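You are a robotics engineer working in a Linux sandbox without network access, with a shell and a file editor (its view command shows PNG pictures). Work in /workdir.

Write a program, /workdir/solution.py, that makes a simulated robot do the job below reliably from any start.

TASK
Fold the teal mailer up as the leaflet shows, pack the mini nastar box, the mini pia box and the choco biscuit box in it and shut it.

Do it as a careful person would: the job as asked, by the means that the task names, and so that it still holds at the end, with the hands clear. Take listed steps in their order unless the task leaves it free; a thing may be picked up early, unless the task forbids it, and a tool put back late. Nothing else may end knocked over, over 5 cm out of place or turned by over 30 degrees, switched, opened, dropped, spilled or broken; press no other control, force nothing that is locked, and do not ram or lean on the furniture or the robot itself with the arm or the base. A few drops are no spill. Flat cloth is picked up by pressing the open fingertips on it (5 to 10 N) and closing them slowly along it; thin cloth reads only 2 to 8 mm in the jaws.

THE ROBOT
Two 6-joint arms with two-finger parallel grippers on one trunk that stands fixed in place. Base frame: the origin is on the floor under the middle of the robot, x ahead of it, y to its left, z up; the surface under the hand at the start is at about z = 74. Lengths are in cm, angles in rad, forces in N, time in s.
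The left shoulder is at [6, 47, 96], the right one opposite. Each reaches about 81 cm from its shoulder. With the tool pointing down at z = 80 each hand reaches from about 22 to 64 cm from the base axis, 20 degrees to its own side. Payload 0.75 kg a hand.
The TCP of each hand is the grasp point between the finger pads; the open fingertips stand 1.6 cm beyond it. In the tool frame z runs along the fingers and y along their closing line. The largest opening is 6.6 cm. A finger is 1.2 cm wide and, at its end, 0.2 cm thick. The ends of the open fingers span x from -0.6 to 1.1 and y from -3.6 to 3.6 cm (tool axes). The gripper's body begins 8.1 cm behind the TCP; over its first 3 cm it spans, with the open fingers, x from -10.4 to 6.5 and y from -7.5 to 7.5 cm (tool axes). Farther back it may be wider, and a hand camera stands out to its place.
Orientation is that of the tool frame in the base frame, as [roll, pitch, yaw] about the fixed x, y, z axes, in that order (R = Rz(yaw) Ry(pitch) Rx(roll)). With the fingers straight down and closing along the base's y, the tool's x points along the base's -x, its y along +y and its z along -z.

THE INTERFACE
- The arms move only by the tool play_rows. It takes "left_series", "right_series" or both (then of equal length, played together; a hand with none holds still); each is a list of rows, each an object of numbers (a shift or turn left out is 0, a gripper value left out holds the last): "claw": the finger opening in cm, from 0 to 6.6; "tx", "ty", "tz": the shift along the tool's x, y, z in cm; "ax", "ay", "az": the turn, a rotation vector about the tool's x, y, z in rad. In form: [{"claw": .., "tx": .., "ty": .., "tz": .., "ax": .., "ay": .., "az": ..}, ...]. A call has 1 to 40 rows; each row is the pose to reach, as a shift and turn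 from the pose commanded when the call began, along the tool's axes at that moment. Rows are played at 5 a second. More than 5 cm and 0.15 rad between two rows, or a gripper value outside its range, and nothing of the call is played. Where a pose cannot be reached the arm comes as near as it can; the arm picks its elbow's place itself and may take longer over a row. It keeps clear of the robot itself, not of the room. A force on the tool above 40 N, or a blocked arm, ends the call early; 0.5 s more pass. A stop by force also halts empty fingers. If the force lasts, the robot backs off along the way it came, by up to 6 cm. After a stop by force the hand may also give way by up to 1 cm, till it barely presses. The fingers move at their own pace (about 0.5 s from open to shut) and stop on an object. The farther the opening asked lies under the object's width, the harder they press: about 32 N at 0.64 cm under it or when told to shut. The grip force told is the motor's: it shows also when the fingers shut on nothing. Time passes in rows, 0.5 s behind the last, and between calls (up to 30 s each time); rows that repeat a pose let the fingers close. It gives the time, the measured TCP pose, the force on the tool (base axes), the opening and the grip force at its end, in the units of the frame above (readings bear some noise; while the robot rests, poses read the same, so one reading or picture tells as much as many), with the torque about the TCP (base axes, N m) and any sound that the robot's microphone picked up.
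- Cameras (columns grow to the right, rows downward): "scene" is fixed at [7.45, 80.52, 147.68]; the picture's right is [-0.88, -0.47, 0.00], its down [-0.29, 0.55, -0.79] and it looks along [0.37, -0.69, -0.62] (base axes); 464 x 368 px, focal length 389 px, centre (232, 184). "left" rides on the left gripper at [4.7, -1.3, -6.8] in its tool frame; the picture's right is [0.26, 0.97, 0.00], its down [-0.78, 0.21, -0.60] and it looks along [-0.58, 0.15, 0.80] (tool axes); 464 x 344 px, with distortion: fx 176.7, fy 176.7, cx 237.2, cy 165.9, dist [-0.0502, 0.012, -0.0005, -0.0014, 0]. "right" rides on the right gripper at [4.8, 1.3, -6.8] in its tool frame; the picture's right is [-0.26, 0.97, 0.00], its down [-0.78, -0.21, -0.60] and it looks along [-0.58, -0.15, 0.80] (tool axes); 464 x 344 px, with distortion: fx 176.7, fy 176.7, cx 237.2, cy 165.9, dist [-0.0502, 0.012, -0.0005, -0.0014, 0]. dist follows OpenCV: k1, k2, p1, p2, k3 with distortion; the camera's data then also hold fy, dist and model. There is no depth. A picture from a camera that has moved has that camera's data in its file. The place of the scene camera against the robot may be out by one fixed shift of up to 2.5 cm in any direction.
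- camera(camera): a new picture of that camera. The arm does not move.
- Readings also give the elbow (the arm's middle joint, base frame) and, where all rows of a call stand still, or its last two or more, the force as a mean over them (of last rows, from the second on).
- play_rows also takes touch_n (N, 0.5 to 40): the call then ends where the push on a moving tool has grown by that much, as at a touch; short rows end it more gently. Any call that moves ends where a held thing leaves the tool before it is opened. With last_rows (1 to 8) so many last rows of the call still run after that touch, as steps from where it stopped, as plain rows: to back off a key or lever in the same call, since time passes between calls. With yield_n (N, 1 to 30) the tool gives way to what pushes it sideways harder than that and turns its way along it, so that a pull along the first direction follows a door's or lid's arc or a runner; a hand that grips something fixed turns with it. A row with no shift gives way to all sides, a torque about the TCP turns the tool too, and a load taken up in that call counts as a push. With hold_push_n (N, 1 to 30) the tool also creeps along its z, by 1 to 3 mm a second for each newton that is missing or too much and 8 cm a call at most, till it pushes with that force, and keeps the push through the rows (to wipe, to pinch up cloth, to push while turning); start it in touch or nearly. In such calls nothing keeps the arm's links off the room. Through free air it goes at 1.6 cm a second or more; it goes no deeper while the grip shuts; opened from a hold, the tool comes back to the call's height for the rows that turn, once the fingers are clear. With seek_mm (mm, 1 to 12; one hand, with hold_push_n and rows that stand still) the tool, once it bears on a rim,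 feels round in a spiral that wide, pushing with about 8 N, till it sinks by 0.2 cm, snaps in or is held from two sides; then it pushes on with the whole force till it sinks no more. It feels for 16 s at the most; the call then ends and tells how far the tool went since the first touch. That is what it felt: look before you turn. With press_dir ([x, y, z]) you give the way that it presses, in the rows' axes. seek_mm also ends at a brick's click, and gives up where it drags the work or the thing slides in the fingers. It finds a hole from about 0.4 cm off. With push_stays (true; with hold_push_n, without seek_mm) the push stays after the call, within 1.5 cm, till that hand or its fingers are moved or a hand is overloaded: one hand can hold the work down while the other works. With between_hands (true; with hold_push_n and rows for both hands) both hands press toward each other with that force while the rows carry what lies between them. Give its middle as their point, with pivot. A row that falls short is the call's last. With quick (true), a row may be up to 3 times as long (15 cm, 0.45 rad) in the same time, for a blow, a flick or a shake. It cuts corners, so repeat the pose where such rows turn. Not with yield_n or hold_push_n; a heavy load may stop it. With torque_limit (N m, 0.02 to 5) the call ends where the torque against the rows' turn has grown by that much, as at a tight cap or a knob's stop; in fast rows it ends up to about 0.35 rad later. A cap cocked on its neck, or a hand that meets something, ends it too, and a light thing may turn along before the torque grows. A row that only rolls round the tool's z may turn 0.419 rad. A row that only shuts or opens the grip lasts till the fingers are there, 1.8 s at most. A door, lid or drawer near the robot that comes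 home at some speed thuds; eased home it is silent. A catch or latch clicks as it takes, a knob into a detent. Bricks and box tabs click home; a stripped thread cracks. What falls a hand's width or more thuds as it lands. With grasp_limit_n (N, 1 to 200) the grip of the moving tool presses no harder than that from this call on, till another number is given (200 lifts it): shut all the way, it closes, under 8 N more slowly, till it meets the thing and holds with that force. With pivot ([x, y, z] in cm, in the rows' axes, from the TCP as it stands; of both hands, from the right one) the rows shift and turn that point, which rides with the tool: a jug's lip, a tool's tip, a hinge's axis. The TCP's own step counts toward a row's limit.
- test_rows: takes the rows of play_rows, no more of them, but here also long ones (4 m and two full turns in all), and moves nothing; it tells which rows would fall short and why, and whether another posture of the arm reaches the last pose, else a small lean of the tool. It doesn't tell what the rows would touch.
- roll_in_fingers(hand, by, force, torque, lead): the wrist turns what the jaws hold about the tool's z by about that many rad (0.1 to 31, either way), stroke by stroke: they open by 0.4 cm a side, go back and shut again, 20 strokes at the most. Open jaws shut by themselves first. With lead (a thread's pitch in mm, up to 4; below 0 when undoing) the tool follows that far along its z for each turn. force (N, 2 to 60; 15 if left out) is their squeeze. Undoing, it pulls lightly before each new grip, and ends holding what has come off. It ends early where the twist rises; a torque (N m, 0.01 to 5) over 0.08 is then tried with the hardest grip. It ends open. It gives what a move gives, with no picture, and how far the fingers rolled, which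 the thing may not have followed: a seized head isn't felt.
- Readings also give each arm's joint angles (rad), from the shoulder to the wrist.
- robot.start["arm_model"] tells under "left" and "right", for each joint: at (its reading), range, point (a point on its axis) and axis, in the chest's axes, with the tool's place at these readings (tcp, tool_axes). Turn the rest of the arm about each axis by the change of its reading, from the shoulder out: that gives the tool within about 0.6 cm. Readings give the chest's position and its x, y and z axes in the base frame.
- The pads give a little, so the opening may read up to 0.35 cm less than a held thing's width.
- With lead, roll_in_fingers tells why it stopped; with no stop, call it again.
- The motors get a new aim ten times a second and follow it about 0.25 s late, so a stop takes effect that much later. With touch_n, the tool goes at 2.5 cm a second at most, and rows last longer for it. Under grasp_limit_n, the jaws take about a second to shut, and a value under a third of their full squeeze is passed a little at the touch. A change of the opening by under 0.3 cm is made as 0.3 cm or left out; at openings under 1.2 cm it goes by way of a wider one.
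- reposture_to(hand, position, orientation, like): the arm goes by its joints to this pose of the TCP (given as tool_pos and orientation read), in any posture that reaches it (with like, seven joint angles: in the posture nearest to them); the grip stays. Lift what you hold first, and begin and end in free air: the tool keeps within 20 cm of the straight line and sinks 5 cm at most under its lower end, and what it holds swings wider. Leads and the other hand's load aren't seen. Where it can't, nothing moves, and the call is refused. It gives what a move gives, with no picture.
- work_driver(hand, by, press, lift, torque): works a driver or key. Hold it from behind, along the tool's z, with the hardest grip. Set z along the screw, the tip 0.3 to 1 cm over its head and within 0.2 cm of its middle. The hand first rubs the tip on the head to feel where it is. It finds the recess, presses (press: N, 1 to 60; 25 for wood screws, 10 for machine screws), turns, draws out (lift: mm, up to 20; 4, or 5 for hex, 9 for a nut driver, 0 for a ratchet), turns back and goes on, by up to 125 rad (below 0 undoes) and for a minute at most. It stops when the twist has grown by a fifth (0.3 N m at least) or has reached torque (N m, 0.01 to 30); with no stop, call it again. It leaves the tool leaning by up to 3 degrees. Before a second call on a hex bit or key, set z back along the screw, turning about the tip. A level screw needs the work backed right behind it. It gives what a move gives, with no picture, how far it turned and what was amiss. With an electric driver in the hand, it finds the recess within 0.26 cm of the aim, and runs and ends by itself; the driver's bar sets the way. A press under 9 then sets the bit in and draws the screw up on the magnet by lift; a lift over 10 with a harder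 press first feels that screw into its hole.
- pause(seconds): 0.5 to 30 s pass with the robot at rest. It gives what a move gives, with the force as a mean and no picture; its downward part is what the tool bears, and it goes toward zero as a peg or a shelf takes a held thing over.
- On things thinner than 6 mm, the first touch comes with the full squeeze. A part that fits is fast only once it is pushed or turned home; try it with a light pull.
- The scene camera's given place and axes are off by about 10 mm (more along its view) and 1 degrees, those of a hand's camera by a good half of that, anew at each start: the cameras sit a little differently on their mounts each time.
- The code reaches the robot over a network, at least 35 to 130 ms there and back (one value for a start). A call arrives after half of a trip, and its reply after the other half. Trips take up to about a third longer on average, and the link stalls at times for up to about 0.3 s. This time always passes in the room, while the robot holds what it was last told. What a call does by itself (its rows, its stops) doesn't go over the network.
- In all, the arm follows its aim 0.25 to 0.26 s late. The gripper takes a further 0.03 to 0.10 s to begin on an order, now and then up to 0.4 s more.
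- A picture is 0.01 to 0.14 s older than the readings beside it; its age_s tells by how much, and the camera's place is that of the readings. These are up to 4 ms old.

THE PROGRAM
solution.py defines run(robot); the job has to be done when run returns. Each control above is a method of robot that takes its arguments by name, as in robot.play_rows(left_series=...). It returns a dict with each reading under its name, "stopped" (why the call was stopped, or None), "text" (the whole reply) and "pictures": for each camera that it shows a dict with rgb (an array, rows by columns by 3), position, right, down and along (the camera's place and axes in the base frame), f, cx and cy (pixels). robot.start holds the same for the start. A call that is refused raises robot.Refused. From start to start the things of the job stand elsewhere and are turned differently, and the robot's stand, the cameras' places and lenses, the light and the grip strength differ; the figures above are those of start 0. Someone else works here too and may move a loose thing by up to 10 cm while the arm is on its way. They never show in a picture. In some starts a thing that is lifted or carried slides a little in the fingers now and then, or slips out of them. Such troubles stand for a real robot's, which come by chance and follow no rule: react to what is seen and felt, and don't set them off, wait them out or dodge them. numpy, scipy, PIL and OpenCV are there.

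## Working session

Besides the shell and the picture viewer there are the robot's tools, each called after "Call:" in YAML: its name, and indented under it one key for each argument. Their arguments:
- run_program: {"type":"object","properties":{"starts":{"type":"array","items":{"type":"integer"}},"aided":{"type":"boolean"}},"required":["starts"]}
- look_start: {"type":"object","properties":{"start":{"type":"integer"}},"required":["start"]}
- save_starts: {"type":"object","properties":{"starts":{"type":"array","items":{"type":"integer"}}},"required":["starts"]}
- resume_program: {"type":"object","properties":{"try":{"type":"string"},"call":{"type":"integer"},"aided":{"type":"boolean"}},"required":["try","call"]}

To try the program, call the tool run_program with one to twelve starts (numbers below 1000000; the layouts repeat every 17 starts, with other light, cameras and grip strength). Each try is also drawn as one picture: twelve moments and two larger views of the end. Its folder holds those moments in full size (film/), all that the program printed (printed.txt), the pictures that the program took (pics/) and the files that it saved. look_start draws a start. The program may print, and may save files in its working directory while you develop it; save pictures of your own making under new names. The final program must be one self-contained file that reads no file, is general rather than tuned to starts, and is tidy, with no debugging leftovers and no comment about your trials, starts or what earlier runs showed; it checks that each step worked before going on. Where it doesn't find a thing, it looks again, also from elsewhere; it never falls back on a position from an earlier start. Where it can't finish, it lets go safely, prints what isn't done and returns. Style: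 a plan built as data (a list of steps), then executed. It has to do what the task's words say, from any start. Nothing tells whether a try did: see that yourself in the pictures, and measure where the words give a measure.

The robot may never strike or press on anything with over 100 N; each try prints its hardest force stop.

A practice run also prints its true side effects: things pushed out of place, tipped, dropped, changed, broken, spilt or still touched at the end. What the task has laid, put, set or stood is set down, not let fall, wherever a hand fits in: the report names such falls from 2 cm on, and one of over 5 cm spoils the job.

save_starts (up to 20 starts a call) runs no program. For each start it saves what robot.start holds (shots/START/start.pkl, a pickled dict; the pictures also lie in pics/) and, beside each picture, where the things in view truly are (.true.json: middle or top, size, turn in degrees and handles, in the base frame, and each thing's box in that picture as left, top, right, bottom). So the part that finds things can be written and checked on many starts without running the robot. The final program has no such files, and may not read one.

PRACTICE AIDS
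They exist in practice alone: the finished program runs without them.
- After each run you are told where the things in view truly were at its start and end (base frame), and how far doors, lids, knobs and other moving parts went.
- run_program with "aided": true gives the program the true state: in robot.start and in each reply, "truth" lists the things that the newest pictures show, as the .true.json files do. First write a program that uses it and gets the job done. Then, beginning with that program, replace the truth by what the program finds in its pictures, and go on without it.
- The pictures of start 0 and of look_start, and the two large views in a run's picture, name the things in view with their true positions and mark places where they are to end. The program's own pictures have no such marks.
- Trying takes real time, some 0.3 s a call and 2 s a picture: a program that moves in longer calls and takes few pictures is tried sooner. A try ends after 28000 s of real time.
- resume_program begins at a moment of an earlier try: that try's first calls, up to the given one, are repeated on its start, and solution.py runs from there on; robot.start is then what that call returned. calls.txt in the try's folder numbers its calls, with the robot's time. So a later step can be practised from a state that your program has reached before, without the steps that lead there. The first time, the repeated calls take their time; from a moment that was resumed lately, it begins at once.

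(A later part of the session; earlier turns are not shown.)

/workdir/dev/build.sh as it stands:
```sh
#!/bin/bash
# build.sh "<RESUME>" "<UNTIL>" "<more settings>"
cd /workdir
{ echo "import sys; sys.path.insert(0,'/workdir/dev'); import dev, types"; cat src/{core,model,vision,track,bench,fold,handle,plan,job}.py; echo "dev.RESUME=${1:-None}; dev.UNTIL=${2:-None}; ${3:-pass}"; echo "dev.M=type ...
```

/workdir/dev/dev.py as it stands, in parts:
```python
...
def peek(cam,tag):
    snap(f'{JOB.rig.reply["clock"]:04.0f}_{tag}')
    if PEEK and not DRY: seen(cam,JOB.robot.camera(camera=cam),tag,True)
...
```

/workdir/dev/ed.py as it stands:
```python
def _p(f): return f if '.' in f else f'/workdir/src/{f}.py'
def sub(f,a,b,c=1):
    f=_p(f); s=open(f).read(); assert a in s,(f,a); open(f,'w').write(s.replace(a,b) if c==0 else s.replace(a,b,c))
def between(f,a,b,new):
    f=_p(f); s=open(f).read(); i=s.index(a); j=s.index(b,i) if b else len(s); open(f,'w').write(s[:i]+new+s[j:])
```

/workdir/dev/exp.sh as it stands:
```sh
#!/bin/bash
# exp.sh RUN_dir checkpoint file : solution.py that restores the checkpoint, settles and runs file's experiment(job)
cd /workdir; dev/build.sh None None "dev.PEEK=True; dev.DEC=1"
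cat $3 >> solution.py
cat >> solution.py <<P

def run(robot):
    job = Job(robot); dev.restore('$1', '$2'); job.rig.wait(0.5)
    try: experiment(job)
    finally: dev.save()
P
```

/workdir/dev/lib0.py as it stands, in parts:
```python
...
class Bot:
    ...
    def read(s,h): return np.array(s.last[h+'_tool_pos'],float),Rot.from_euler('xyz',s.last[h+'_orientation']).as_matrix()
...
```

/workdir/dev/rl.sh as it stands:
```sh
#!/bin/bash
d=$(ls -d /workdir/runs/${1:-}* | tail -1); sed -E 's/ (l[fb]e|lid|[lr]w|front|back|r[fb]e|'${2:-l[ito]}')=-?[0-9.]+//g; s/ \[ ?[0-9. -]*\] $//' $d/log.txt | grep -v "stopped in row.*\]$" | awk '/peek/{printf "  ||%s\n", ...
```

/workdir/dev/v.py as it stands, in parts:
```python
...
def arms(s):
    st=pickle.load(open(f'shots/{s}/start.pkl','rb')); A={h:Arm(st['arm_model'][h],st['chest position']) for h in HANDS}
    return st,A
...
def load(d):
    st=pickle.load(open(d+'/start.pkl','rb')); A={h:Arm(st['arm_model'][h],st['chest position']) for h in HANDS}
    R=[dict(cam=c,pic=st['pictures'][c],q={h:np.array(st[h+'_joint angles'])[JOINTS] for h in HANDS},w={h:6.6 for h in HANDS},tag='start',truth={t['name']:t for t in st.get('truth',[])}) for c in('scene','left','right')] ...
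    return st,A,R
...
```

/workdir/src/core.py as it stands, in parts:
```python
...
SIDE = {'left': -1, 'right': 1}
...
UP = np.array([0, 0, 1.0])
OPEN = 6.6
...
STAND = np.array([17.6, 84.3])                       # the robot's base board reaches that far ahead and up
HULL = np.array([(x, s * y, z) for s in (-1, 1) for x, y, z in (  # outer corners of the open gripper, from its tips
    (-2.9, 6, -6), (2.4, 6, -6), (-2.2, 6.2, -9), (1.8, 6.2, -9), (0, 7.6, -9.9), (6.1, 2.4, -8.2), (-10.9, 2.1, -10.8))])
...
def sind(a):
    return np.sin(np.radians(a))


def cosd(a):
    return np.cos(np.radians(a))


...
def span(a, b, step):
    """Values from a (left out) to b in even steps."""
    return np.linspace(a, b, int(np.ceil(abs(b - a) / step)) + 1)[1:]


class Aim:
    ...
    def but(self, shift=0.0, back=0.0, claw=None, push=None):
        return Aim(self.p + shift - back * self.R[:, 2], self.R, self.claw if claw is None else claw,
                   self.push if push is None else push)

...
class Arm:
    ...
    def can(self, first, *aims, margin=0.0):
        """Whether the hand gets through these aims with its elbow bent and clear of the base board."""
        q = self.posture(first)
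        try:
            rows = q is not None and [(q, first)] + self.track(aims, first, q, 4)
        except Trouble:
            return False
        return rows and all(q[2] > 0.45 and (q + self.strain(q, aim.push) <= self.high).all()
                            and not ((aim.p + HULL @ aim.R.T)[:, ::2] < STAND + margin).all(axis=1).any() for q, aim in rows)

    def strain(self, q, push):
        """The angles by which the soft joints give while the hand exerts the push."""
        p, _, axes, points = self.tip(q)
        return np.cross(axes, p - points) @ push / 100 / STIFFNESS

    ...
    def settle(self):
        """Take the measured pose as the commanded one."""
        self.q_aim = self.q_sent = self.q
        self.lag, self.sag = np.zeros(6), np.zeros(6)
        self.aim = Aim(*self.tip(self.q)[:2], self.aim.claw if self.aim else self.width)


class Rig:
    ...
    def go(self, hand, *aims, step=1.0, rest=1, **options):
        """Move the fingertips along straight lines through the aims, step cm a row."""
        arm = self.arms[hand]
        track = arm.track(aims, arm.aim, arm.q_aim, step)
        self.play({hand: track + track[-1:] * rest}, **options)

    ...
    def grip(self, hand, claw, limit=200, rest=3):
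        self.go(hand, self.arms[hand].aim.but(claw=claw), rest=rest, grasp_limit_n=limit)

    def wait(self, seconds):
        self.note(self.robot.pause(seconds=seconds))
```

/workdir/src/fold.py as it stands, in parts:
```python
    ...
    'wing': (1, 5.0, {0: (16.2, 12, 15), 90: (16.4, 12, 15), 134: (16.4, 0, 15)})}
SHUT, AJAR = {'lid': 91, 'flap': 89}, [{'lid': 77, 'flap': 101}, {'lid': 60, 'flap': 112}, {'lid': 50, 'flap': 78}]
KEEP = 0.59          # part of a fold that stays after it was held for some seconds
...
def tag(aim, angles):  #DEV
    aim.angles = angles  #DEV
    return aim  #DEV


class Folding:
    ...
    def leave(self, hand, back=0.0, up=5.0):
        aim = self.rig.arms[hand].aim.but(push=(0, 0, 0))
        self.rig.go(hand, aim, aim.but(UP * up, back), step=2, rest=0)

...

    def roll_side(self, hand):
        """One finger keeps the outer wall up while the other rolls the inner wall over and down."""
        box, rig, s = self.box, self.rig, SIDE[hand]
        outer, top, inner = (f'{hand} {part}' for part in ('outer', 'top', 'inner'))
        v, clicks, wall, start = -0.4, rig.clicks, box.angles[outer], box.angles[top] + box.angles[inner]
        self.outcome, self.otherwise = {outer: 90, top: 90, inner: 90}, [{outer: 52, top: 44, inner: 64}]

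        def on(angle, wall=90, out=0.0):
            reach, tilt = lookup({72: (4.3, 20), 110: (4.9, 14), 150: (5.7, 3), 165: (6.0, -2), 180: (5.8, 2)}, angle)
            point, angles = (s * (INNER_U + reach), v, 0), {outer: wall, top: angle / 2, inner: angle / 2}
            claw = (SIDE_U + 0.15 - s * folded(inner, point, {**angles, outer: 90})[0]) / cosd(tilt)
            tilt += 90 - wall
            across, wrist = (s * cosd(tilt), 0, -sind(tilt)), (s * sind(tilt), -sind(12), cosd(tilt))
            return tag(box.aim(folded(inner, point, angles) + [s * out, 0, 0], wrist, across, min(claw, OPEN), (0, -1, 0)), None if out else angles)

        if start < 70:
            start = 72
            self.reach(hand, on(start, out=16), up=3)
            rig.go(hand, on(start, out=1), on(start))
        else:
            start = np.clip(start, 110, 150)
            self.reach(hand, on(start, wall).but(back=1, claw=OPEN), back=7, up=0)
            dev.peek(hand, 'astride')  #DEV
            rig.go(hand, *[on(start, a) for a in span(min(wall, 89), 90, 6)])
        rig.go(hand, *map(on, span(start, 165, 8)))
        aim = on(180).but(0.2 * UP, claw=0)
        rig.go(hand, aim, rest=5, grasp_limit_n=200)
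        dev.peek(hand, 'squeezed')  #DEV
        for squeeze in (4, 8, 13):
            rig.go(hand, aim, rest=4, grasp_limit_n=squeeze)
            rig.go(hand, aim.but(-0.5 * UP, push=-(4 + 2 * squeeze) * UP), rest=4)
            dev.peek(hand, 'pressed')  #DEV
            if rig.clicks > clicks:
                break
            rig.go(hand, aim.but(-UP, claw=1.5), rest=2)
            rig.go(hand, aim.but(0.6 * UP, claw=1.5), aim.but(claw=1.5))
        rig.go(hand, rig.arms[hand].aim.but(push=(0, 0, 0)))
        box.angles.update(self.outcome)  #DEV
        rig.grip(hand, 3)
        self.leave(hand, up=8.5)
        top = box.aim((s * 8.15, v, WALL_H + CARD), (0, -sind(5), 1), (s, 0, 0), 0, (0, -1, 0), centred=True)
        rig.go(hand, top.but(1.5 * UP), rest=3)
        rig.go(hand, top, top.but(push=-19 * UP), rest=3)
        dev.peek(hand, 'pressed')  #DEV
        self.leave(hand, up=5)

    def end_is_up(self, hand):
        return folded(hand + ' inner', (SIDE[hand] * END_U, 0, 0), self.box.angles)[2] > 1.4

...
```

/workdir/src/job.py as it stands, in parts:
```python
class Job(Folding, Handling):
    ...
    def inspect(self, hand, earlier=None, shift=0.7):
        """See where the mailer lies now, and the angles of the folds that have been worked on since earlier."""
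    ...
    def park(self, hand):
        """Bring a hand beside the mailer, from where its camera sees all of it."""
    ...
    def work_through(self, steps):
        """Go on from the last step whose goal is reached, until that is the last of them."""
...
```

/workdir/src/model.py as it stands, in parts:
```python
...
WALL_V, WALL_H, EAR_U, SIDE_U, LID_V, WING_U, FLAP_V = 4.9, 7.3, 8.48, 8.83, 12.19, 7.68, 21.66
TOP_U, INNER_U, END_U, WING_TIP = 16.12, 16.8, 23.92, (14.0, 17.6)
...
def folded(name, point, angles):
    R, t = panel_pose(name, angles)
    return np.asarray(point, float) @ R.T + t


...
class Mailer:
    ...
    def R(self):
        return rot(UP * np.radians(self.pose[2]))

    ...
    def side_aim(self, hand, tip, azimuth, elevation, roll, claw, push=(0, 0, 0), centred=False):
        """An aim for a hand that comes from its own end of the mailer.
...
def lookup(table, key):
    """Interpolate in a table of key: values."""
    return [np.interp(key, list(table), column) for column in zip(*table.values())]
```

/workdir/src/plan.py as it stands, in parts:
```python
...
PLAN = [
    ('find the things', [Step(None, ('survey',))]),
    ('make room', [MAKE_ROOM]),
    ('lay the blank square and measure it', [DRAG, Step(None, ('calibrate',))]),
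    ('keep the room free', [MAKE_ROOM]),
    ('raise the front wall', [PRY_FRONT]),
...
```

```bash
cd /workdir; dev/rl.sh
```

```text
924 r [22.5 -0.4 11.0] e -0.06 0.16 -0.02 F 1 0 -4 w 3.67 
925 r [22.5 -0.4 8.0] e 0.10 -0.08 -0.12 F 0 1 4 w 3.67 
928 r [13.5 -0.4 8.0] e 0.11 0.14 0.15 F 6 -5 1 w 3.67   ||out5 ri=22.0 ro=69.5 rt=1.9
929 r [10.5 -0.4 8.0] e 0.18 0.26 0.23 F 6 -4 2 w 3.67   ||out2 ri=22.0 ro=89.0 rt=1.9
930 r [9.5 -0.4 8.0] e 0.55 0.27 -0.04 F 9 -6 4 w 3.63   ||out1 ri=31.6 ro=90.4 rt=12.0
931 r [8.5 -0.4 8.0] e 0.10 0.20 0.36 F 8 -3 2 w 3.65   ||out0 ri=40.4 ro=90.4 rt=22.0
932 r [8.3 -0.4 7.6] e -0.20 0.13 0.23 F 7 -3 5 w 3.95   ||a77 ri=43.1 ro=90.4 rt=32.6
933 r [8.1 -0.4 7.1] e -0.40 -0.02 0.15 F 5 -2 4 w 4.24   ||a88 ri=42.8 ro=90.4 rt=44.6
934 r [8.0 -0.4 6.6] e -0.60 -0.23 0.03 F 1 1 5 w 4.24   ||a99 ri=42.6 ro=90.4 rt=56.5
935 r [7.8 -0.4 6.1] e -0.29 -0.63 -0.53 F 4 -3 3 w 4.26   ||a110 ri=42.3 ro=89.4 rt=74.7
936 r [7.6 -0.4 5.6] e -0.01 -0.61 -0.59 F 6 -3 4 w 3.86   ||a121 ri=41.8 ro=89.5 rt=87.2
938 r [7.5 -0.4 5.1] e 0.10 -0.62 -0.79 F 5 -4 3 w 3.49   ||a132 ri=40.9 ro=88.8 rt=97.7
939 r [7.6 -0.4 4.7] e 0.15 -0.41 -0.66 F 5 -4 3 w 3.0   ||a143 ri=49.3 ro=89.0 rt=98.1
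940 r [7.7 -0.4 4.1] e 0.27 -0.18 -0.63 F 3 -3 2 w 2.6   ||a154 ri=60.9 ro=89.2 rt=97.9
941 r [7.9 -0.4 3.1] e -0.02 -0.03 0.06 F 7 -6 9 w 2.25   ||a165 ri=64.1 ro=89.3 rt=98.2
943 r [8.0 -0.4 2.3] e -0.11 -0.03 0.87 F 10 -9 23 w 2.14   ||a170 ri=69.2 ro=90.1 rt=93.5
944 r [8.2 -0.4 1.7] e -0.25 -0.02 1.51 F 6 -9 33 w 2.1   ||a174 ri=71.8 ro=90.3 rt=91.5
946 r [8.5 -0.4 1.6] e -0.67 0.18 0.83 F -5 1 4 w 2.33   ||light ri=70.1 ro=89.3 rt=93.6
948 r [8.5 -0.4 1.6] e -0.46 0.17 0.76 F -2 -1 4 w 1.99   ||hard ri=80.9 ro=89.2 rt=86.0
```

```bash
cd /workdir; cat > /tmp/x.py <<'E'
def experiment(job):
    rig,box,hand=job.rig,job.box,'right'; arm=rig.arms[hand]; self=job; s=1
    outer, top, inner = (f'{hand} {part}' for part in ('outer', 'top', 'inner')); v=-0.4
    def on(angle, wall=90, out=0.0):
        reach, tilt, slack, inward, down = lookup({62: (1.8, 24, 1.2, 3, 0), 100: (2.3, 24, 1, 4, 4), 122: (3.0, 18, 0.3, 2, 4), 143: (4.3, 7, 0, 0, 2), 156: (5.9, -5, 0, 0, 0), 180: (5.4, -5, 0, 0, -2)}, angle)
        point, angles = (s * (INNER_U + reach), v, 0), {outer: wall, top: min(angle * 0.6, 85), inner: angle - min(angle * 0.6, 85)}
        claw = (SIDE_U + 0.15 + slack - s * folded(inner, point, {**angles, outer: 90})[0]) / cosd(tilt)
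        tilt += 90 - wall
        across, wrist = (s * cosd(tilt), 0, -sind(tilt)), (s * sind(tilt), -sind(12), cosd(tilt))
        return box.aim(folded(inner, point, angles) + [s * out, 0, 0], wrist, across, min(claw, OPEN), (0, -1, 0), (-s*inward*(out==0),0,-down))
    self.reach(hand, on(62, out=14), up=3)
    for o in (1,0):
        rig.go(hand,on(62,out=o),rest=0); dev.peek(hand,f'out{o}')
    for a in span(62,156,12):
        rig.go(hand,on(a),rest=0); dev.peek(hand,f'a{a:.0f}')
    aim = on(180).but(claw=0)
    rig.go(hand,aim,rest=4,grasp_limit_n=200); dev.peek(hand,'hard')
    rig.go(hand,aim,rest=4,grasp_limit_n=4); dev.peek(hand,'light')
    rig.go(hand, aim.but(-0.5 * UP, push=-12 * UP), rest=4); dev.peek(hand,'pull')
E
dev/exp.sh 062_start62 roll /tmp/x.py
```

```text
(no output)
```

Call:
resume_program:
  try: "062_start62"
  call: 423
  aided: true

```text
start 62: the program ran to its end; ended at 943 s after 29 calls; force stops 0; side effects: post box front is still touched; post box right side is still touched; post box right inner is still touched; post box left roll is still touched; picture: runs/066_start62/film.png
truly, at the start (base frame, cm): teal mailer middle [34.3, -12.2, 74.1], turned -89.0 degrees; mini nastar box middle [23.0, 33.0, 74.8], turned 139.0 degrees; teal mailer inside top [34.7, -12.2, 74.3], turned -89.0 degrees; mini pia box middle [38.1, -44.8, 74.8], turned -52.0 degrees; choco biscuit box middle [47.6, -32.3, 74.8], turned 16.0 degrees; teal mailer right inner wall middle [34.6, -32.6, 74.1], turned to 0.0 degrees (shut 90.0, open 0.0); teal mailer right wall top middle [34.5, -28.7, 74.1], turned to 0.0 degrees (shut 90.0, open 0.0); teal mailer left front ear middle [25.8, -1.7, 74.1], turned to -0.0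 degrees (shut 90.0, open 0.0); teal mailer left outer wall middle [34.2, 0.3, 74.1], turned to -0.0 degrees (shut 90.0, open 0.0); teal mailer left wall top middle [34.1, 4.3, 74.1], turned to 0.0 degrees (shut 90.0, open 0.0); teal mailer left inner wall middle [34.1, 8.2, 74.1], turned to 0.0 degrees (shut 90.0, open 0.0); teal mailer right outer wall middle [34.5, -24.7, 74.1], turned to -0.0 degrees (shut 90.0, open 0.0); teal mailer right back ear middle [42.8, -22.7, 74.1], turned to 0.0 degrees (shut 90.0, open 0.0); teal mailer left back ear middle [42.6, -1.4, 74.1], turned to 0.0 degrees (shut 90.0, open 0.0); teal mailer right lid wing middle [51.3, -22.4, 74.1], turned to 0.0 degrees (shut 90.0, open 0.0); teal mailer front wall middle [25.8, -12.3, 74.1], turned to -0.0 degrees (shut 90.0, open 0.0)
truly, at the end (base frame, cm): teal mailer middle [38.0, -3.2, 74.1], turned -89.0 degrees; mini nastar box middle [28.2, 33.7, 74.8], turned 180.0 degrees; teal mailer inside top [38.4, -3.2, 74.3], turned -89.0 degrees; mini pia box middle [37.7, -48.5, 74.8], turned 1.0 degrees; choco biscuit box middle [60.0, -36.5, 74.8], turned 0.0 degrees; teal mailer right outer wall middle [38.2, -12.0, 77.8], turned to 89.7 degrees (shut 90.0, open 0.0); teal mailer right inner wall middle [38.2, -11.4, 78.0], turned to 96.9 degrees (shut 90.0, open 0.0); teal mailer right front ear middle [35.4, -11.7, 77.7], turned to 89.4 degrees (shut 90.0, open 0.0); teal mailer right wall top middle [38.2, -11.7, 81.5], turned to 83.4 degrees (shut 90.0, open 0.0); teal mailer left front ear middle [35.1, 5.3, 77.7], turned to 89.4 degrees (shut 90.0, open 0.0); teal mailer front wall middle [33.1, -3.3, 77.8], turned to 89.3 degrees (shut 90.0, open 0.0); teal mailer left wall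 top middle [37.9, 5.4, 81.4], turned to 94.9 degrees (shut 90.0, open 0.0); teal mailer left inner wall middle [37.9, 5.0, 77.8], turned to 84.5 degrees (shut 90.0, open 0.0); teal mailer left outer wall middle [37.9, 5.7, 77.8], turned to 89.6 degrees (shut 90.0, open 0.0); teal mailer back wall middle [43.0, -3.1, 77.8], turned to 88.8 degrees (shut 90.0, open 0.0); teal mailer right lid wing middle [46.1, -13.4, 85.1], turned to 1.2 degrees (shut 90.0, open 0.0)
truly, parts that move: teal mailer right inner wall turns from 90 (shut) to 0 (open) degrees: 0 at the start, 0 to 111 on the way, 96.9 at the end; teal mailer right wall top turns from 90 (shut) to 0 (open) degrees: 0 at the start, 0 to 99.3 on the way, 83.4 at the end; teal mailer left front ear turns from 90 (shut) to 0 (open) degrees: -0 at the start, -0 to 89.4 on the way, 89.4 at the end; teal mailer left outer wall turns from 90 (shut) to 0 (open) degrees: -0 at the start, -0 to 89.6 on the way, 89.6 at the end; teal mailer left wall top turns from 90 (shut) to 0 (open) degrees: 0 at the start, 0 to 95 on the way, 94.9 at the end; teal mailer left inner wall turns from 90 (shut) to 0 (open) degrees: 0 at the start, 0 to 84.5 on the way, 84.5 at the end; teal mailer right outer wall turns from 90 (shut) to 0 (open) degrees: -0 at the start, -0 to 90.4 on the way, 89.7 at the end; teal mailer right back ear turns from 90 (shut) to 0 (open) degrees: 0 at the start, 0 to 91.6 on the way, 89.4 at the end
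```

```bash
cd /workdir; dev/rl.sh
```

```text
924 r [22.5 -0.4 11.2] e -0.04 0.24 0.05 F 1 0 -4 w 3.57 
925 r [22.5 -0.4 8.2] e 0.07 -0.02 -0.14 F 0 1 4 w 3.57 
928 r [9.5 -0.4 8.2] e 0.45 0.11 -0.12 F 9 -6 3 w 3.55   ||out1 ri=31.6 ro=90.4 rt=10.7
929 r [8.5 -0.4 8.2] e 0.04 0.24 0.17 F 8 -4 3 w 3.55   ||out0 ri=40.0 ro=90.4 rt=21.1
930 r [8.3 -0.4 7.8] e -0.00 0.24 0.13 F 6 -3 5 w 3.93   ||a74 ri=42.2 ro=90.4 rt=30.5
932 r [8.1 -0.4 7.3] e -0.33 0.16 0.19 F 7 -2 2 w 4.22   ||a86 ri=41.9 ro=90.4 rt=41.3
933 r [8.0 -0.4 6.8] e -0.45 0.01 0.13 F 4 -1 5 w 4.22   ||a97 ri=41.6 ro=90.4 rt=52.2
934 r [7.7 -0.4 6.2] e -0.30 -0.08 0.14 F 5 -2 3 w 4.24   ||a109 ri=41.5 ro=90.4 rt=63.3
935 r [7.4 -0.4 5.6] e -0.21 -0.19 -0.07 F 6 -4 4 w 3.95   ||a121 ri=41.5 ro=90.4 rt=76.5
936 r [7.2 -0.4 4.8] e -0.06 -0.08 -0.17 F 5 -4 4 w 3.95   ||a132 ri=40.9 ro=90.3 rt=89.7
937 r [7.2 -0.4 3.8] e 0.14 0.22 0.11 F 6 -4 4 w 3.4   ||a144 ri=44.7 ro=90.4 rt=99.2
938 r [7.3 -0.4 2.3] e 0.13 0.57 0.29 F 7 -5 4 w 3.42   ||a156 ri=54.7 ro=90.4 rt=99.3
939 r [8.5 -0.4 2.1] e 0.01 0.72 0.63 F -5 4 -0 w 0.86   ||hard ri=111.0 ro=90.3 rt=69.0
941 r [8.5 -0.4 2.1] e 0.01 0.72 0.63 F -6 4 -0 w 0.94   ||light ri=110.0 ro=90.3 rt=70.0
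943 r [8.5 -0.4 1.6] e 0.08 0.30 -0.60 F -5 3 7 w 1.01 
    ['heard: click']  ||pull ri=96.9 ro=89.7 rt=83.4
```

```bash
cd /workdir; cat > /tmp/x.py <<'E'
def experiment(job):
    rig,box,hand=job.rig,job.box,'right'; arm=rig.arms[hand]; arm.settle(); aim=arm.aim.but(claw=0)
    for squeeze,up in ((6,2.4),(9,3.6),(13,3.6),(4,0)):
        rig.go(hand, arm.aim.but(claw=1.6,push=(0,0,0)), rest=2)
        rig.go(hand, aim.but(up*UP,claw=1.6)); dev.peek(hand,'open')
        rig.go(hand, aim.but(up*UP), rest=4, grasp_limit_n=squeeze); dev.peek(hand,'light')
        rig.go(hand, aim.but((up-.5) * UP, push=-(4 + 1.5 * squeeze) * UP), rest=2); dev.peek(hand, 'pulled')
        rig.go(hand, aim.but(push=-(4 + 1.5 * squeeze) * UP), rest=2,step=.5); dev.peek(hand, 'pulled')
        if rig.clicks: break
E
dev/exp.sh 062_start62 roll /tmp/x.py
```

```text
(no output)
```

Call:
resume_program:
  try: "061_start62"
  call: 425
  aided: true

```text
start 62: the program ran to its end; ended at 976 s after 37 calls; force stops 0; side effects: post box front is still touched; post box right side is still touched; post box right inner is still touched; post box left roll is still touched; picture: runs/067_start62/film.png
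truly, at the start (base frame, cm): teal mailer middle [34.3, -12.2, 74.1], turned -89.0 degrees; mini nastar box middle [23.0, 33.0, 74.8], turned 139.0 degrees; teal mailer inside top [34.7, -12.2, 74.3], turned -89.0 degrees; mini pia box middle [38.1, -44.8, 74.8], turned -52.0 degrees; choco biscuit box middle [47.6, -32.3, 74.8], turned 16.0 degrees; teal mailer right inner wall middle [34.6, -32.6, 74.1], turned to 0.0 degrees (shut 90.0, open 0.0); teal mailer right wall top middle [34.5, -28.7, 74.1], turned to 0.0 degrees (shut 90.0, open 0.0); teal mailer left front ear middle [25.8, -1.7, 74.1], turned to -0.0 degrees (shut 90.0, open 0.0); teal mailer left outer wall middle [34.2, 0.3, 74.1], turned to -0.0 degrees (shut 90.0, open 0.0); teal mailer left wall top middle [34.1, 4.3, 74.1], turned to 0.0 degrees (shut 90.0, open 0.0); teal mailer left inner wall middle [34.1, 8.2, 74.1], turned to 0.0 degrees (shut 90.0, open 0.0); teal mailer right outer wall middle [34.5, -24.7, 74.1], turned to -0.0 degrees (shut 90.0, open 0.0); teal mailer right back ear middle [42.8, -22.7, 74.1], turned to 0.0 degrees (shut 90.0, open 0.0); teal mailer left back ear middle [42.6, -1.4, 74.1], turned to 0.0 degrees (shut 90.0, open 0.0); teal mailer right lid wing middle [51.3, -22.4, 74.1], turned to 0.0 degrees (shut 90.0, open 0.0); teal mailer front wall middle [25.8, -12.3, 74.1], turned to -0.0 degrees (shut 90.0, open 0.0)
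truly, at the end (base frame, cm): teal mailer middle [37.8, -3.3, 74.2], turned -90.0 degrees; mini nastar box middle [28.2, 33.7, 74.8], turned 180.0 degrees; teal mailer inside top [38.2, -3.3, 74.3], turned -90.0 degrees; mini pia box middle [37.7, -48.5, 74.8], turned 1.0 degrees; choco biscuit box middle [60.0, -36.5, 74.8], turned 0.0 degrees; teal mailer right outer wall middle [37.7, -12.1, 77.8], turned to 90.2 degrees (shut 90.0, open 0.0); teal mailer right inner wall middle [37.7, -11.5, 78.2], turned to 116.9 degrees (shut 90.0, open 0.0); teal mailer right front ear middle [34.9, -11.7, 77.7], turned to 89.8 degrees (shut 90.0, open 0.0); teal mailer right wall top middle [37.7, -11.7, 81.6], turned to 62.9 degrees (shut 90.0, open 0.0); teal mailer left front ear middle [35.1, 5.3, 77.7], turned to 89.4 degrees (shut 90.0, open 0.0); teal mailer front wall middle [32.8, -3.2, 77.8], turned to 89.5 degrees (shut 90.0, open 0.0); teal mailer left inner wall middle [37.8, 4.9, 77.8], turned to 84.7 degrees (shut 90.0, open 0.0); teal mailer left wall top middle [37.8, 5.3, 81.4], turned to 94.7 degrees (shut 90.0, open 0.0); teal mailer left outer wall middle [37.8, 5.6, 77.8], turned to 89.6 degrees (shut 90.0, open 0.0); teal mailer back wall middle [42.7, -3.3, 77.8], turned to 88.9 degrees (shut 90.0, open 0.0); teal mailer right lid wing middle [45.6, -13.7, 85.1], turned to 1.2 degrees (shut 90.0, open 0.0)
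truly, parts that move: teal mailer right inner wall turns from 90 (shut) to 0 (open) degrees: 0 at the start, 0 to 125 on the way, 116.9 at the end; teal mailer right wall top turns from 90 (shut) to 0 (open) degrees: 0 at the start, 0 to 68.6 on the way, 62.9 at the end; teal mailer left front ear turns from 90 (shut) to 0 (open) degrees: -0 at the start, -0 to 89.4 on the way, 89.4 at the end; teal mailer left outer wall turns from 90 (shut) to 0 (open) degrees: -0 at the start, -0 to 89.6 on the way, 89.6 at the end; teal mailer left wall top turns from 90 (shut) to 0 (open) degrees: 0 at the start, 0 to 94.7 on the way, 94.7 at the end; teal mailer left inner wall turns from 90 (shut) to 0 (open) degrees: 0 at the start, 0 to 84.7 on the way, 84.7 at the end; teal mailer right outer wall turns from 90 (shut) to 0 (open) degrees: -0 at the start, -0 to 90.4 on the way, 90.2 at the end; teal mailer right back ear turns from 90 (shut) to 0 (open) degrees: 0 at the start, 0 to 0 on the way, 0 at the end
```

```bash
cd /workdir; dev/rl.sh
```

```text
938 r [8.4 0.3 2.0] e 0.11 -0.11 -0.03 F -4 4 -3 w 1.66 
939 r [8.4 0.3 4.4] e -0.07 -0.56 -0.13 F -2 0 -6 w 1.64   ||open ri=124.4 ro=90.3 rt=46.7
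941 r [8.4 0.3 4.4] e -0.13 -0.55 -0.06 F -2 0 -2 w 1.2   ||light ri=124.3 ro=90.4 rt=48.4
943 r [8.4 0.3 3.9] e 0.05 -0.63 -0.53 F 1 -1 11 w 0.92   ||pulled ri=121.1 ro=90.4 rt=57.6
945 r [8.4 0.3 2.0] e 0.04 -0.64 -0.40 F -4 2 12 w 0.92   ||pulled ri=119.2 ro=90.3 rt=60.5
947 r [8.4 0.3 2.0] e 0.31 -0.82 -0.80 F -1 -1 -1 w 1.66 
949 r [8.4 0.3 5.6] e -0.25 -0.46 0.10 F -3 1 -4 w 1.62   ||open ri=114.6 ro=89.2 rt=44.6
951 r [8.4 0.3 5.6] e -0.08 -0.40 0.09 F -1 1 -0 w 1.03   ||light ri=125.0 ro=90.4 rt=46.7
954 r [8.4 0.3 5.1] e 0.05 -0.69 -0.82 F -5 3 8 w 0.84   ||pulled ri=120.4 ro=90.4 rt=59.2
956 r [8.4 0.3 2.0] e 0.01 -0.40 0.63 F 2 -2 28 w 0.86   ||pulled ri=118.1 ro=90.3 rt=61.6
958 r [8.4 0.3 2.0] e 0.27 -0.73 -0.53 F -1 -0 -0 w 1.7 
960 r [8.4 0.3 5.6] e -0.17 -0.58 0.02 F -2 0 -5 w 1.72   ||open ri=115.8 ro=89.2 rt=44.1
962 r [8.4 0.3 5.6] e -0.12 -0.59 0.01 F -3 1 -0 w 0.99   ||light ri=124.9 ro=90.4 rt=47.9
965 r [8.4 0.3 5.1] e -0.02 -0.50 0.14 F 2 -4 28 w 0.84   ||pulled ri=119.4 ro=90.3 rt=60.2
967 r [8.4 0.3 2.0] e 0.07 -0.66 -0.63 F -5 3 19 w 0.9   ||pulled ri=111.4 ro=90.0 rt=68.6
970 r [8.4 0.3 2.0] e 0.49 -1.07 -1.16 F -0 -1 -4 w 1.62 
971 r [8.4 0.3 2.0] e 0.49 -1.07 -1.16 F 0 -2 -3 w 1.62   ||open ri=116.3 ro=90.2 rt=63.5
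973 r [8.4 0.3 2.0] e 0.15 -1.13 -1.03 F -3 0 -1 w 0.84   ||light ri=116.6 ro=90.2 rt=63.2
975 r [8.4 0.3 1.5] e 0.09 -1.14 -0.50 F -4 0 10 w 0.84   ||pulled ri=116.6 ro=90.2 rt=63.2
976 r [8.4 0.3 2.0] e 0.17 -1.20 -1.03 F -10 5 -1 w 0.86   ||pulled ri=116.9 ro=90.2 rt=62.9
```

```bash
cd /workdir; cat > /tmp/e.py <<'E'
exec(open('/workdir/dev/ed.py').read())
sub('fold','''SHUT, AJAR =''','''ROLL_GRIP = {        # angle of the inner wall to the outer: the finger's distance from the hinge, tilt, slack, push in and down
    62: (1.8, 24, 1.2, 3, 0), 100: (2.3, 24, 1, 4, 4), 122: (3.0, 18, 0.3, 2, 4), 143: (4.3, 7, 0, 0, 2),
    156: (5.9, -5, 0, 0, 0), 180: (5.5, -5, 0, 0, -1)}
SHUT, AJAR =''')
between('fold','    def roll_side(self','    def end_is_up','''    def roll_side(self, hand):
        """One finger keeps the outer wall up while the other rolls the inner wall over and down until its tab clicks in.

        That finger begins near the top, or else only one of the two creases there would give."""
        box, rig, s = self.box, self.rig, SIDE[hand]
        outer, top, inner = (f'{hand} {part}' for part in ('outer', 'top', 'inner'))
        clicks, wall, start = rig.clicks, box.angles[outer], box.angles[top] + box.angles[inner]
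        self.outcome, self.otherwise = {outer: 90, top: 90, inner: 90}, [{outer: 52, top: 54, inner: 62}]

        def on(angle, wall=90):
            reach, tilt, slack, inward, down = lookup(ROLL_GRIP, angle)
            point, upper = (s * (INNER_U + reach), -0.4, 0), min(0.6 * angle, 85)
            angles = {outer: wall, top: upper, inner: angle - upper}
            claw = (SIDE_U + 0.15 + slack - s * folded(inner, point, {**angles, outer: 90})[0]) / cosd(tilt)
            tilt += 90 - wall
            across, wrist = (s * cosd(tilt), 0, -sind(tilt)), (s * sind(tilt), -sind(12), cosd(tilt))
            return tag(box.aim(folded(inner, point, angles), wrist, across, claw, (0, -1, 0), (-s * inward, 0, -down)), angles)

        if start < 70:
            start = 62
            self.reach(hand, on(start).but(box.R @ [14 * s, 0, 0], push=(0, 0, 0)), up=3)
            rig.go(hand, on(start))
        else:
            start = np.clip(start, 115, 145)
            self.reach(hand, on(start, wall).but(back=0.5, claw=OPEN, push=(0, 0, 0)), back=7, up=0)
            dev.peek(hand, 'astride')  #DEV
            rig.go(hand, *[on(start, a) for a in span(min(wall, 89), 90, 6)])
        rig.go(hand, *map(on, span(start, 156, 5)))
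        dev.peek(hand, 'rolled')  #DEV
        aim = on(180).but(claw=0)
        rig.go(hand, aim, rest=5, grasp_limit_n=200)
        dev.peek(hand, 'squeezed')  #DEV
        for squeeze in (4, 7, 11):
            rig.go(hand, aim, rest=4, grasp_limit_n=squeeze)
            rig.go(hand, aim.but(-0.6 * UP, push=-(4 + 2 * squeeze) * UP), rest=4)
            dev.peek(hand, 'pulled')  #DEV
            if rig.clicks > clicks:
                break
            rig.go(hand, aim.but(-UP, claw=1.5), rest=2)
            rig.go(hand, aim.but(0.6 * UP, claw=1.5), aim.but(claw=1.5))
        rig.go(hand, rig.arms[hand].aim.but(push=(0, 0, 0)))
        box.angles.update(self.outcome)  #DEV
        rig.grip(hand, 3)
        self.leave(hand, up=9)
        self.flatten_side(hand)

    def flatten_side(self, hand):
        """Press the top of a rolled side wall flat with one finger, the other one behind the wall."""
        rig, out = self.rig, self.box.R @ [SIDE[hand], 0, 0]
        behind, on_top = (self.box.side_aim(hand, (SIDE[hand] * 9.1, -0.4, 4), 0, 22, 0, claw) for claw in (5.5, 3.4))
        self.reach(hand, behind.but(8 * out), up=7)
        rig.go(hand, behind)
        dev.peek(hand, 'behind')  #DEV
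        rig.go(hand, on_top, on_top.but(push=-20 * UP), rest=10)
        dev.peek(hand, 'flat')  #DEV
        rig.go(hand, on_top, behind, behind.but(8 * out))

''')
E
python3 /tmp/e.py; cat > /tmp/x.py <<'E'
def experiment(job):
    rig,box,hand=job.rig,job.box,'right'; arm=rig.arms[hand]; arm.settle(); earlier=dict(box.angles)
    rig.grip(hand,3); job.leave(hand,up=9); dev.peek(hand,'free'); job.flatten_side(hand); job.park(hand)
    job.otherwise=[{'right outer':52,'right top':54,'right inner':62}]; box.angles.update({'right outer':90,'right top':90,'right inner':90})
    job.inspect(hand,earlier); job.work_through(dict(PLAN)['roll the right side wall over the ears'])
TRIES=2
E
dev/exp.sh 062_start62 roll /tmp/x.py
```

```text
(no output)
```

Call:
resume_program:
  try: "061_start62"
  call: 425
  aided: true

```text
start 62: the program crashed; ended at 1083 s after 83 calls; force stops 0; side effects: post box front is still touched; post box left roll is still touched; picture: runs/068_start62/film.png
truly, at the start (base frame, cm): teal mailer middle [34.3, -12.2, 74.1], turned -89.0 degrees; mini nastar box middle [23.0, 33.0, 74.8], turned 139.0 degrees; teal mailer inside top [34.7, -12.2, 74.3], turned -89.0 degrees; mini pia box middle [38.1, -44.8, 74.8], turned -52.0 degrees; choco biscuit box middle [47.6, -32.3, 74.8], turned 16.0 degrees; teal mailer right inner wall middle [34.6, -32.6, 74.1], turned to 0.0 degrees (shut 90.0, open 0.0); teal mailer right wall top middle [34.5, -28.7, 74.1], turned to 0.0 degrees (shut 90.0, open 0.0); teal mailer left front ear middle [25.8, -1.7, 74.1], turned to -0.0 degrees (shut 90.0, open 0.0); teal mailer left outer wall middle [34.2, 0.3, 74.1], turned to -0.0 degrees (shut 90.0, open 0.0); teal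 mailer left wall top middle [34.1, 4.3, 74.1], turned to 0.0 degrees (shut 90.0, open 0.0); teal mailer left inner wall middle [34.1, 8.2, 74.1], turned to 0.0 degrees (shut 90.0, open 0.0); teal mailer right outer wall middle [34.5, -24.7, 74.1], turned to -0.0 degrees (shut 90.0, open 0.0); teal mailer right back ear middle [42.8, -22.7, 74.1], turned to 0.0 degrees (shut 90.0, open 0.0); teal mailer left back ear middle [42.6, -1.4, 74.1], turned to 0.0 degrees (shut 90.0, open 0.0); teal mailer right lid wing middle [51.3, -22.4, 74.1], turned to 0.0 degrees (shut 90.0, open 0.0); teal mailer front wall middle [25.8, -12.3, 74.1], turned to -0.0 degrees (shut 90.0, open 0.0)
truly, at the end (base frame, cm): teal mailer middle [37.8, -3.1, 74.2], turned -90.0 degrees; mini nastar box middle [28.2, 33.7, 74.8], turned 180.0 degrees; teal mailer inside top [38.2, -3.1, 74.3], turned -90.0 degrees; mini pia box middle [37.7, -48.5, 74.8], turned 1.0 degrees; choco biscuit box middle [60.0, -36.5, 74.8], turned 0.0 degrees; teal mailer left front ear middle [35.0, 5.4, 77.7], turned to 89.4 degrees (shut 90.0, open 0.0); teal mailer front wall middle [32.8, -3.1, 77.8], turned to 89.6 degrees (shut 90.0, open 0.0); teal mailer left inner wall middle [37.8, 5.0, 77.8], turned to 84.6 degrees (shut 90.0, open 0.0); teal mailer left wall top middle [37.8, 5.4, 81.4], turned to 94.8 degrees (shut 90.0, open 0.0); teal mailer left outer wall middle [37.8, 5.7, 77.8], turned to 89.6 degrees (shut 90.0, open 0.0); teal mailer back wall middle [42.6, -3.1, 77.8], turned to 90.8 degrees (shut 90.0, open 0.0); teal mailer right front ear middle [35.0, -11.6, 77.7], turned to 90.1 degrees (shut 90.0, open 0.0); teal mailer right wall top middle [37.8, -16.5, 80.2], turned to 46.8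 degrees (shut 90.0, open 0.0); teal mailer lid middle [45.4, -3.1, 85.2], turned to -37.9 degrees (shut 90.0, open 0.0); teal mailer left lid wing middle [45.3, 7.2, 85.2], turned to 1.2 degrees (shut 90.0, open 0.0); teal mailer right inner wall middle [37.8, -13.2, 82.0], turned to 58.0 degrees (shut 90.0, open 0.0)
truly, parts that move: teal mailer right inner wall turns from 90 (shut) to 0 (open) degrees: 0 at the start, 0 to 122.1 on the way, 58 at the end; teal mailer right wall top turns from 90 (shut) to 0 (open) degrees: 0 at the start, 0 to 81 on the way, 46.8 at the end; teal mailer left front ear turns from 90 (shut) to 0 (open) degrees: -0 at the start, -0 to 89.4 on the way, 89.4 at the end; teal mailer left outer wall turns from 90 (shut) to 0 (open) degrees: -0 at the start, -0 to 89.6 on the way, 89.6 at the end; teal mailer left wall top turns from 90 (shut) to 0 (open) degrees: 0 at the start, 0 to 94.8 on the way, 94.8 at the end; teal mailer left inner wall turns from 90 (shut) to 0 (open) degrees: 0 at the start, 0 to 84.7 on the way, 84.6 at the end; teal mailer right outer wall turns from 90 (shut) to 0 (open) degrees: -0 at the start, -0 to 90.4 on the way, 51.4 at the end; teal mailer right back ear turns from 90 (shut) to 0 (open) degrees: 0 at the start, 0 to 0 on the way, 0 at the end
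Traceback (most recent call last):
  File "solution.py", line 1925, in run
    try: experiment(job)
         ~~~~~~~~~~^^^^^
  File "solution.py", line 1920, in experiment
    job.inspect(hand,earlier); job.work_through(dict(PLAN)['roll the right side wall over the ears'])
                               ~~~~~~~~~~~~~~~~^^^^^^^^^^^^^^^^^^^^^^^^^^^^^^^^^^^^^^^^^^^^^^^^^^^^^^
  File "solution.py", line 1891, in work_through
    raise Trouble(f'it did not work in {TRIES} tries')
<run_path>.Trouble: it did not work in 2 tries
```

```bash
cd /workdir; dev/rl.sh
```

```text
938 r [8.4 0.3 2.0] e 0.17 -0.14 -0.04 F -4 3 -3 w 3.02 
940 r [8.4 0.3 11.0] e -0.04 -0.49 -0.07 F -0 -0 -4 w 3.02   ||free ri=70.9 ro=51.2 rt=28.5
944 r [16.1 -0.4 13.5] e -0.13 -0.36 0.39 F -2 5 -4 w 5.52 
946 r [16.1 -0.4 6.5] e -0.12 0.15 -0.04 F 1 -4 4 w 5.52 
948 r [8.1 -0.4 6.5] e 0.26 0.03 -0.31 F 4 -3 4 w 5.52   ||behind ri=70.5 ro=81.6 rt=28.2
952 r [8.5 -0.4 5.6] e 0.07 0.18 0.06 F 1 -1 20 w 3.72   ||flat ri=60.4 ro=84.8 rt=66.9
957 r [16.1 -0.4 6.5] e -0.13 -0.46 0.09 F -2 4 -4 w 5.5 
958 r [21.0 -3.0 15.0] e -0.29 -0.22 0.02 F -2 5 -3 w 6.59 
  see 0.78 325 ro=52 rt=17 ri=90 [ 38.   -2.8 -89.6] [0.1 0.3 0.2] !rfe=89 
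- right roll_side 
962 r [17.5 -1.9 9.5] e 0.16 -0.02 0.05 F 1 2 3 w 6.59 
964 r [11.8 -0.5 5.8] e -0.01 -0.04 0.07 F 2 -3 4 w 6.59   ||astride ri=69.7 ro=51.3 rt=36.0
968 r [7.6 -0.4 5.9] e -0.06 -0.25 -0.21 F 5 -2 6 w 4.16 
970 r [7.3 -0.4 2.3] e 0.47 0.00 -0.26 F 6 -4 2 w 3.38   ||rolled ri=109.6 ro=89.1 rt=51.1
972 r [8.5 -0.4 2.0] e -0.13 0.23 0.00 F -10 6 -0 w 0.84   ||squeezed ri=121.1 ro=90.4 rt=58.5
974 r [8.5 -0.4 2.0] e -0.06 0.28 -0.03 F -10 6 -0 w 0.94 
976 r [8.5 -0.4 1.4] e -0.01 -0.22 -0.66 F -8 5 8 w 0.99   ||pulled ri=118.2 ro=90.3 rt=61.5
978 r [8.5 -0.4 1.0] e 0.29 -0.41 -0.58 F -0 -2 1 w 1.64 
980 r [8.5 -0.4 2.0] e 0.27 -0.40 -0.48 F 1 -2 1 w 1.62 
982 r [8.5 -0.4 2.0] e 0.02 -0.54 -0.45 F -2 -1 -0 w 0.9 
985 r [8.5 -0.4 1.4] e 0.08 -0.49 -0.16 F -1 -1 23 w 0.9   ||pulled ri=116.8 ro=90.3 rt=63.0
987 r [8.5 -0.4 1.0] e 0.29 -0.51 -0.57 F -0 -2 1 w 1.45 
988 r [8.5 -0.4 2.0] e 0.26 -0.47 -0.43 F 2 -4 1 w 1.43 
990 r [8.5 -0.4 2.0] e 0.08 -0.47 -0.48 F 1 -3 1 w 0.9 
994 r [8.5 -0.4 1.4] e 0.14 -0.41 -0.30 F -1 -1 29 w 0.9   ||pulled ri=115.1 ro=90.3 rt=64.7
996 r [8.5 -0.4 1.0] e 0.24 -0.62 -0.65 F 2 -4 1 w 1.34 
998 r [8.5 -0.4 2.0] e 0.25 -0.43 -0.38 F 3 -5 3 w 1.64 
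999 r [8.5 -0.4 2.0] e 0.25 -0.35 -0.38 F 0 -2 3 w 1.64 
1000 r [8.5 -0.4 2.0] e 0.25 -0.29 -0.38 F -0 -1 2 w 3.04 
1002 r [8.5 -0.4 11.0] e 0.28 -0.26 -0.46 F -1 -1 -4 w 3.02 
1006 r [16.1 -0.4 13.5] e 0.08 0.02 0.10 F -1 6 -3 w 5.52 
1008 r [16.1 -0.4 6.5] e 0.17 0.17 0.12 F 1 -5 4 w 5.52 
1010 r [8.1 -0.4 6.5] e 0.16 -0.04 -0.34 F 5 -4 3 w 5.54   ||behind ri=70.7 ro=85.3 rt=36.4
1015 r [8.5 -0.4 5.6] e -0.07 0.06 -0.09 F 1 -1 24 w 3.8   ||flat ri=53.5 ro=87.3 rt=80.9
1019 r [16.1 -0.4 6.5] e -0.15 -0.39 -0.21 F -2 5 -5 w 5.46 
1020 r [21.0 -3.0 15.0] e 0.02 -0.08 0.02 F -2 6 -3 w 6.55 
  see 0.79 304 ro=52 rt=48 ri=63 [ 37.9  -2.8 -90. ] [0.1 0.4 0. ]
- right roll_side 1
1024 r [17.6 -1.9 9.4] e 0.14 -0.19 -0.38 F 1 2 2 w 6.55 
1026 r [11.8 -0.5 5.8] e -0.11 -0.04 -0.00 F 3 -3 4 w 6.55   ||astride ri=64.2 ro=51.5 rt=45.2
1029 r [7.6 -0.4 5.9] e 0.15 -0.51 -0.40 F 6 -4 2 w 4.12 
1032 r [7.3 -0.4 2.3] e 0.25 -0.06 -0.10 F 7 -4 3 w 3.3   ||rolled ri=99.3 ro=88.7 rt=59.5
1034 r [8.5 -0.4 2.0] e -0.04 0.25 0.08 F -8 6 0 w 0.84   ||squeezed ri=115.4 ro=90.3 rt=64.5
1035 r [8.5 -0.4 2.0] e -0.03 0.23 0.09 F -9 7 0 w 0.94 
1038 r [8.5 -0.4 1.4] e -0.01 -0.27 -0.77 F -5 3 7 w 1.01   ||pulled ri=110.0 ro=90.0 rt=70.1
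1040 r [8.5 -0.4 1.0] e 0.32 -0.32 -0.45 F 1 -2 1 w 1.64 
1042 r [8.5 -0.4 2.0] e 0.05 -0.18 -0.06 F 4 -3 2 w 1.6 
1044 r [8.5 -0.4 2.0] e 0.02 -0.39 -0.26 F 3 -3 2 w 0.9 
1047 r [8.5 -0.4 1.4] e -0.02 -0.28 0.16 F 1 -2 26 w 0.9   ||pulled ri=107.8 ro=90.3 rt=72.4
1050 r [8.5 -0.4 1.0] e 0.29 -0.48 -0.59 F -2 -0 -1 w 1.51 
1051 r [8.5 -0.4 2.0] e 0.13 -0.44 -0.17 F 4 -5 3 w 1.49 
1053 r [8.5 -0.4 2.0] e 0.06 -0.42 -0.21 F 2 -3 2 w 0.9 
1056 r [8.5 -0.4 1.4] e 0.04 -0.33 -0.21 F -1 0 26 w 0.9   ||pulled ri=105.7 ro=90.3 rt=74.5
1059 r [8.5 -0.4 1.0] e 0.26 -0.51 -0.60 F 5 -5 1 w 1.32 
1061 r [8.5 -0.4 2.0] e 0.15 -0.31 -0.24 F 5 -5 3 w 1.64 
1062 r [8.5 -0.4 2.0] e 0.19 -0.34 -0.34 F 2 -2 3 w 1.62 
1063 r [8.5 -0.4 2.0] e 0.19 -0.34 -0.34 F 2 -3 2 w 3.02 
1065 r [8.5 -0.4 11.0] e 0.06 -0.22 -0.38 F -0 0 -4 w 3.02 
1069 r [16.1 -0.4 13.5] e -0.02 -0.23 0.15 F -2 6 -4 w 5.52 
1071 r [16.1 -0.4 6.5] e 0.03 0.13 -0.04 F 0 -4 4 w 5.52 
1073 r [8.1 -0.4 6.5] e 0.03 0.18 -0.05 F 5 -4 4 w 5.52   ||behind ri=70.8 ro=86.2 rt=43.8
1077 r [8.5 -0.4 5.6] e -0.07 0.24 -0.06 F -1 2 20 w 3.72   ||flat ri=54.7 ro=87.4 rt=81.0
1082 r [16.1 -0.4 6.5] e -0.21 -0.24 -0.16 F -2 5 -6 w 5.52 
1083 r [21.0 -3.0 15.0] e -0.08 0.07 0.17 F -1 5 -4 w 6.59 
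  see 0.78 315 ro=52 rt=45 ri=59 [ 37.9  -2.8 -89.9] [0.1 0.3 0.1]
```

```bash
cd /workdir; cat > /tmp/e.py <<'E'
exec(open('/workdir/dev/ed.py').read())
sub('fold','''122: (3.0, 18, 0.3, 2, 4), 143: (4.3, 7, 0, 0, 2),
''','''122: (2.8, 18, 0.3, 2, 4), 145: (3.6, 8, 0, 0, 3),
''')
sub('fold','''        rig.go(hand, *map(on, span(start, 156, 5)))
''','''        rig.go(hand, *map(on, span(start, 145, 6)))
        rig.wait(4)
        dev.peek(hand, 'dwelt')  #DEV
        rig.go(hand, on(150), on(156))
''')
sub('fold','np.clip(start, 115, 145)','np.clip(start, 115, 140)')
sub('fold','self.flatten_side(hand)\n','self.flatten_side(hand, 18 if rig.clicks > clicks else 28)\n')
sub('fold','def flatten_side(self, hand):','def flatten_side(self, hand, force):')
sub('fold','push=-20 * UP), rest=10','push=-force * UP), rest=15')
sub('fold','0, 22, 0, claw) for claw in (5.5, 3.4)','0, 18, 0, claw) for claw in (5.5, 3.2)')
sub('fold','(SIDE[hand] * 9.1, -0.4, 4)','(SIDE[hand] * 8.9, -0.4, 4)')
sub('core','''        return rows and all(q[2] > 0.45 and (q + self.strain(q, aim.push) <= self.high).all()
                            and not ((aim.p + HULL @ aim.R.T)[:, ::2] < STAND + margin).all(axis=1).any() for q, aim in rows)
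''','''        return rows and all(q[2] > 0.45 and (q + self.strain(q, aim.push) <= self.high).all() and self.is_clear(aim, margin)
                            for q, aim in rows)

    def is_clear(self, aim, margin):
        """Whether the gripper keeps off the base board and the shoulder."""
        hull = aim.p + HULL @ aim.R.T
        return not ((hull[:, ::2] < STAND + margin).all(axis=1) | (np.hypot(*(hull - self.points[0])[:, :2].T) < 11 + margin)).any()
''')
sub('core','with its elbow bent and clear of the base board','with its elbow bent and clear of the robot')
E
python3 /tmp/e.py; sed -i 's/job.flatten_side(hand)/job.flatten_side(hand,28)/' /tmp/x.py; dev/exp.sh 062_start62 roll /tmp/x.py; python3 -c "
import pickle,numpy as np; s=pickle.load(open('shots/5/start.pkl','rb')); print(np.array(s['arm_model']['right']['point'])+s['chest position'])"
```

```text
[[  6.01 -47.01  91.21]
 [  6.01 -47.01  96.01]
 [  6.01 -47.01  96.01]
 [ 14.94 -35.55 122.92]
 [ 27.22 -19.79 121.81]
 [ 33.35 -11.92 121.25]
 [ 33.18 -12.12 110.78]]
```

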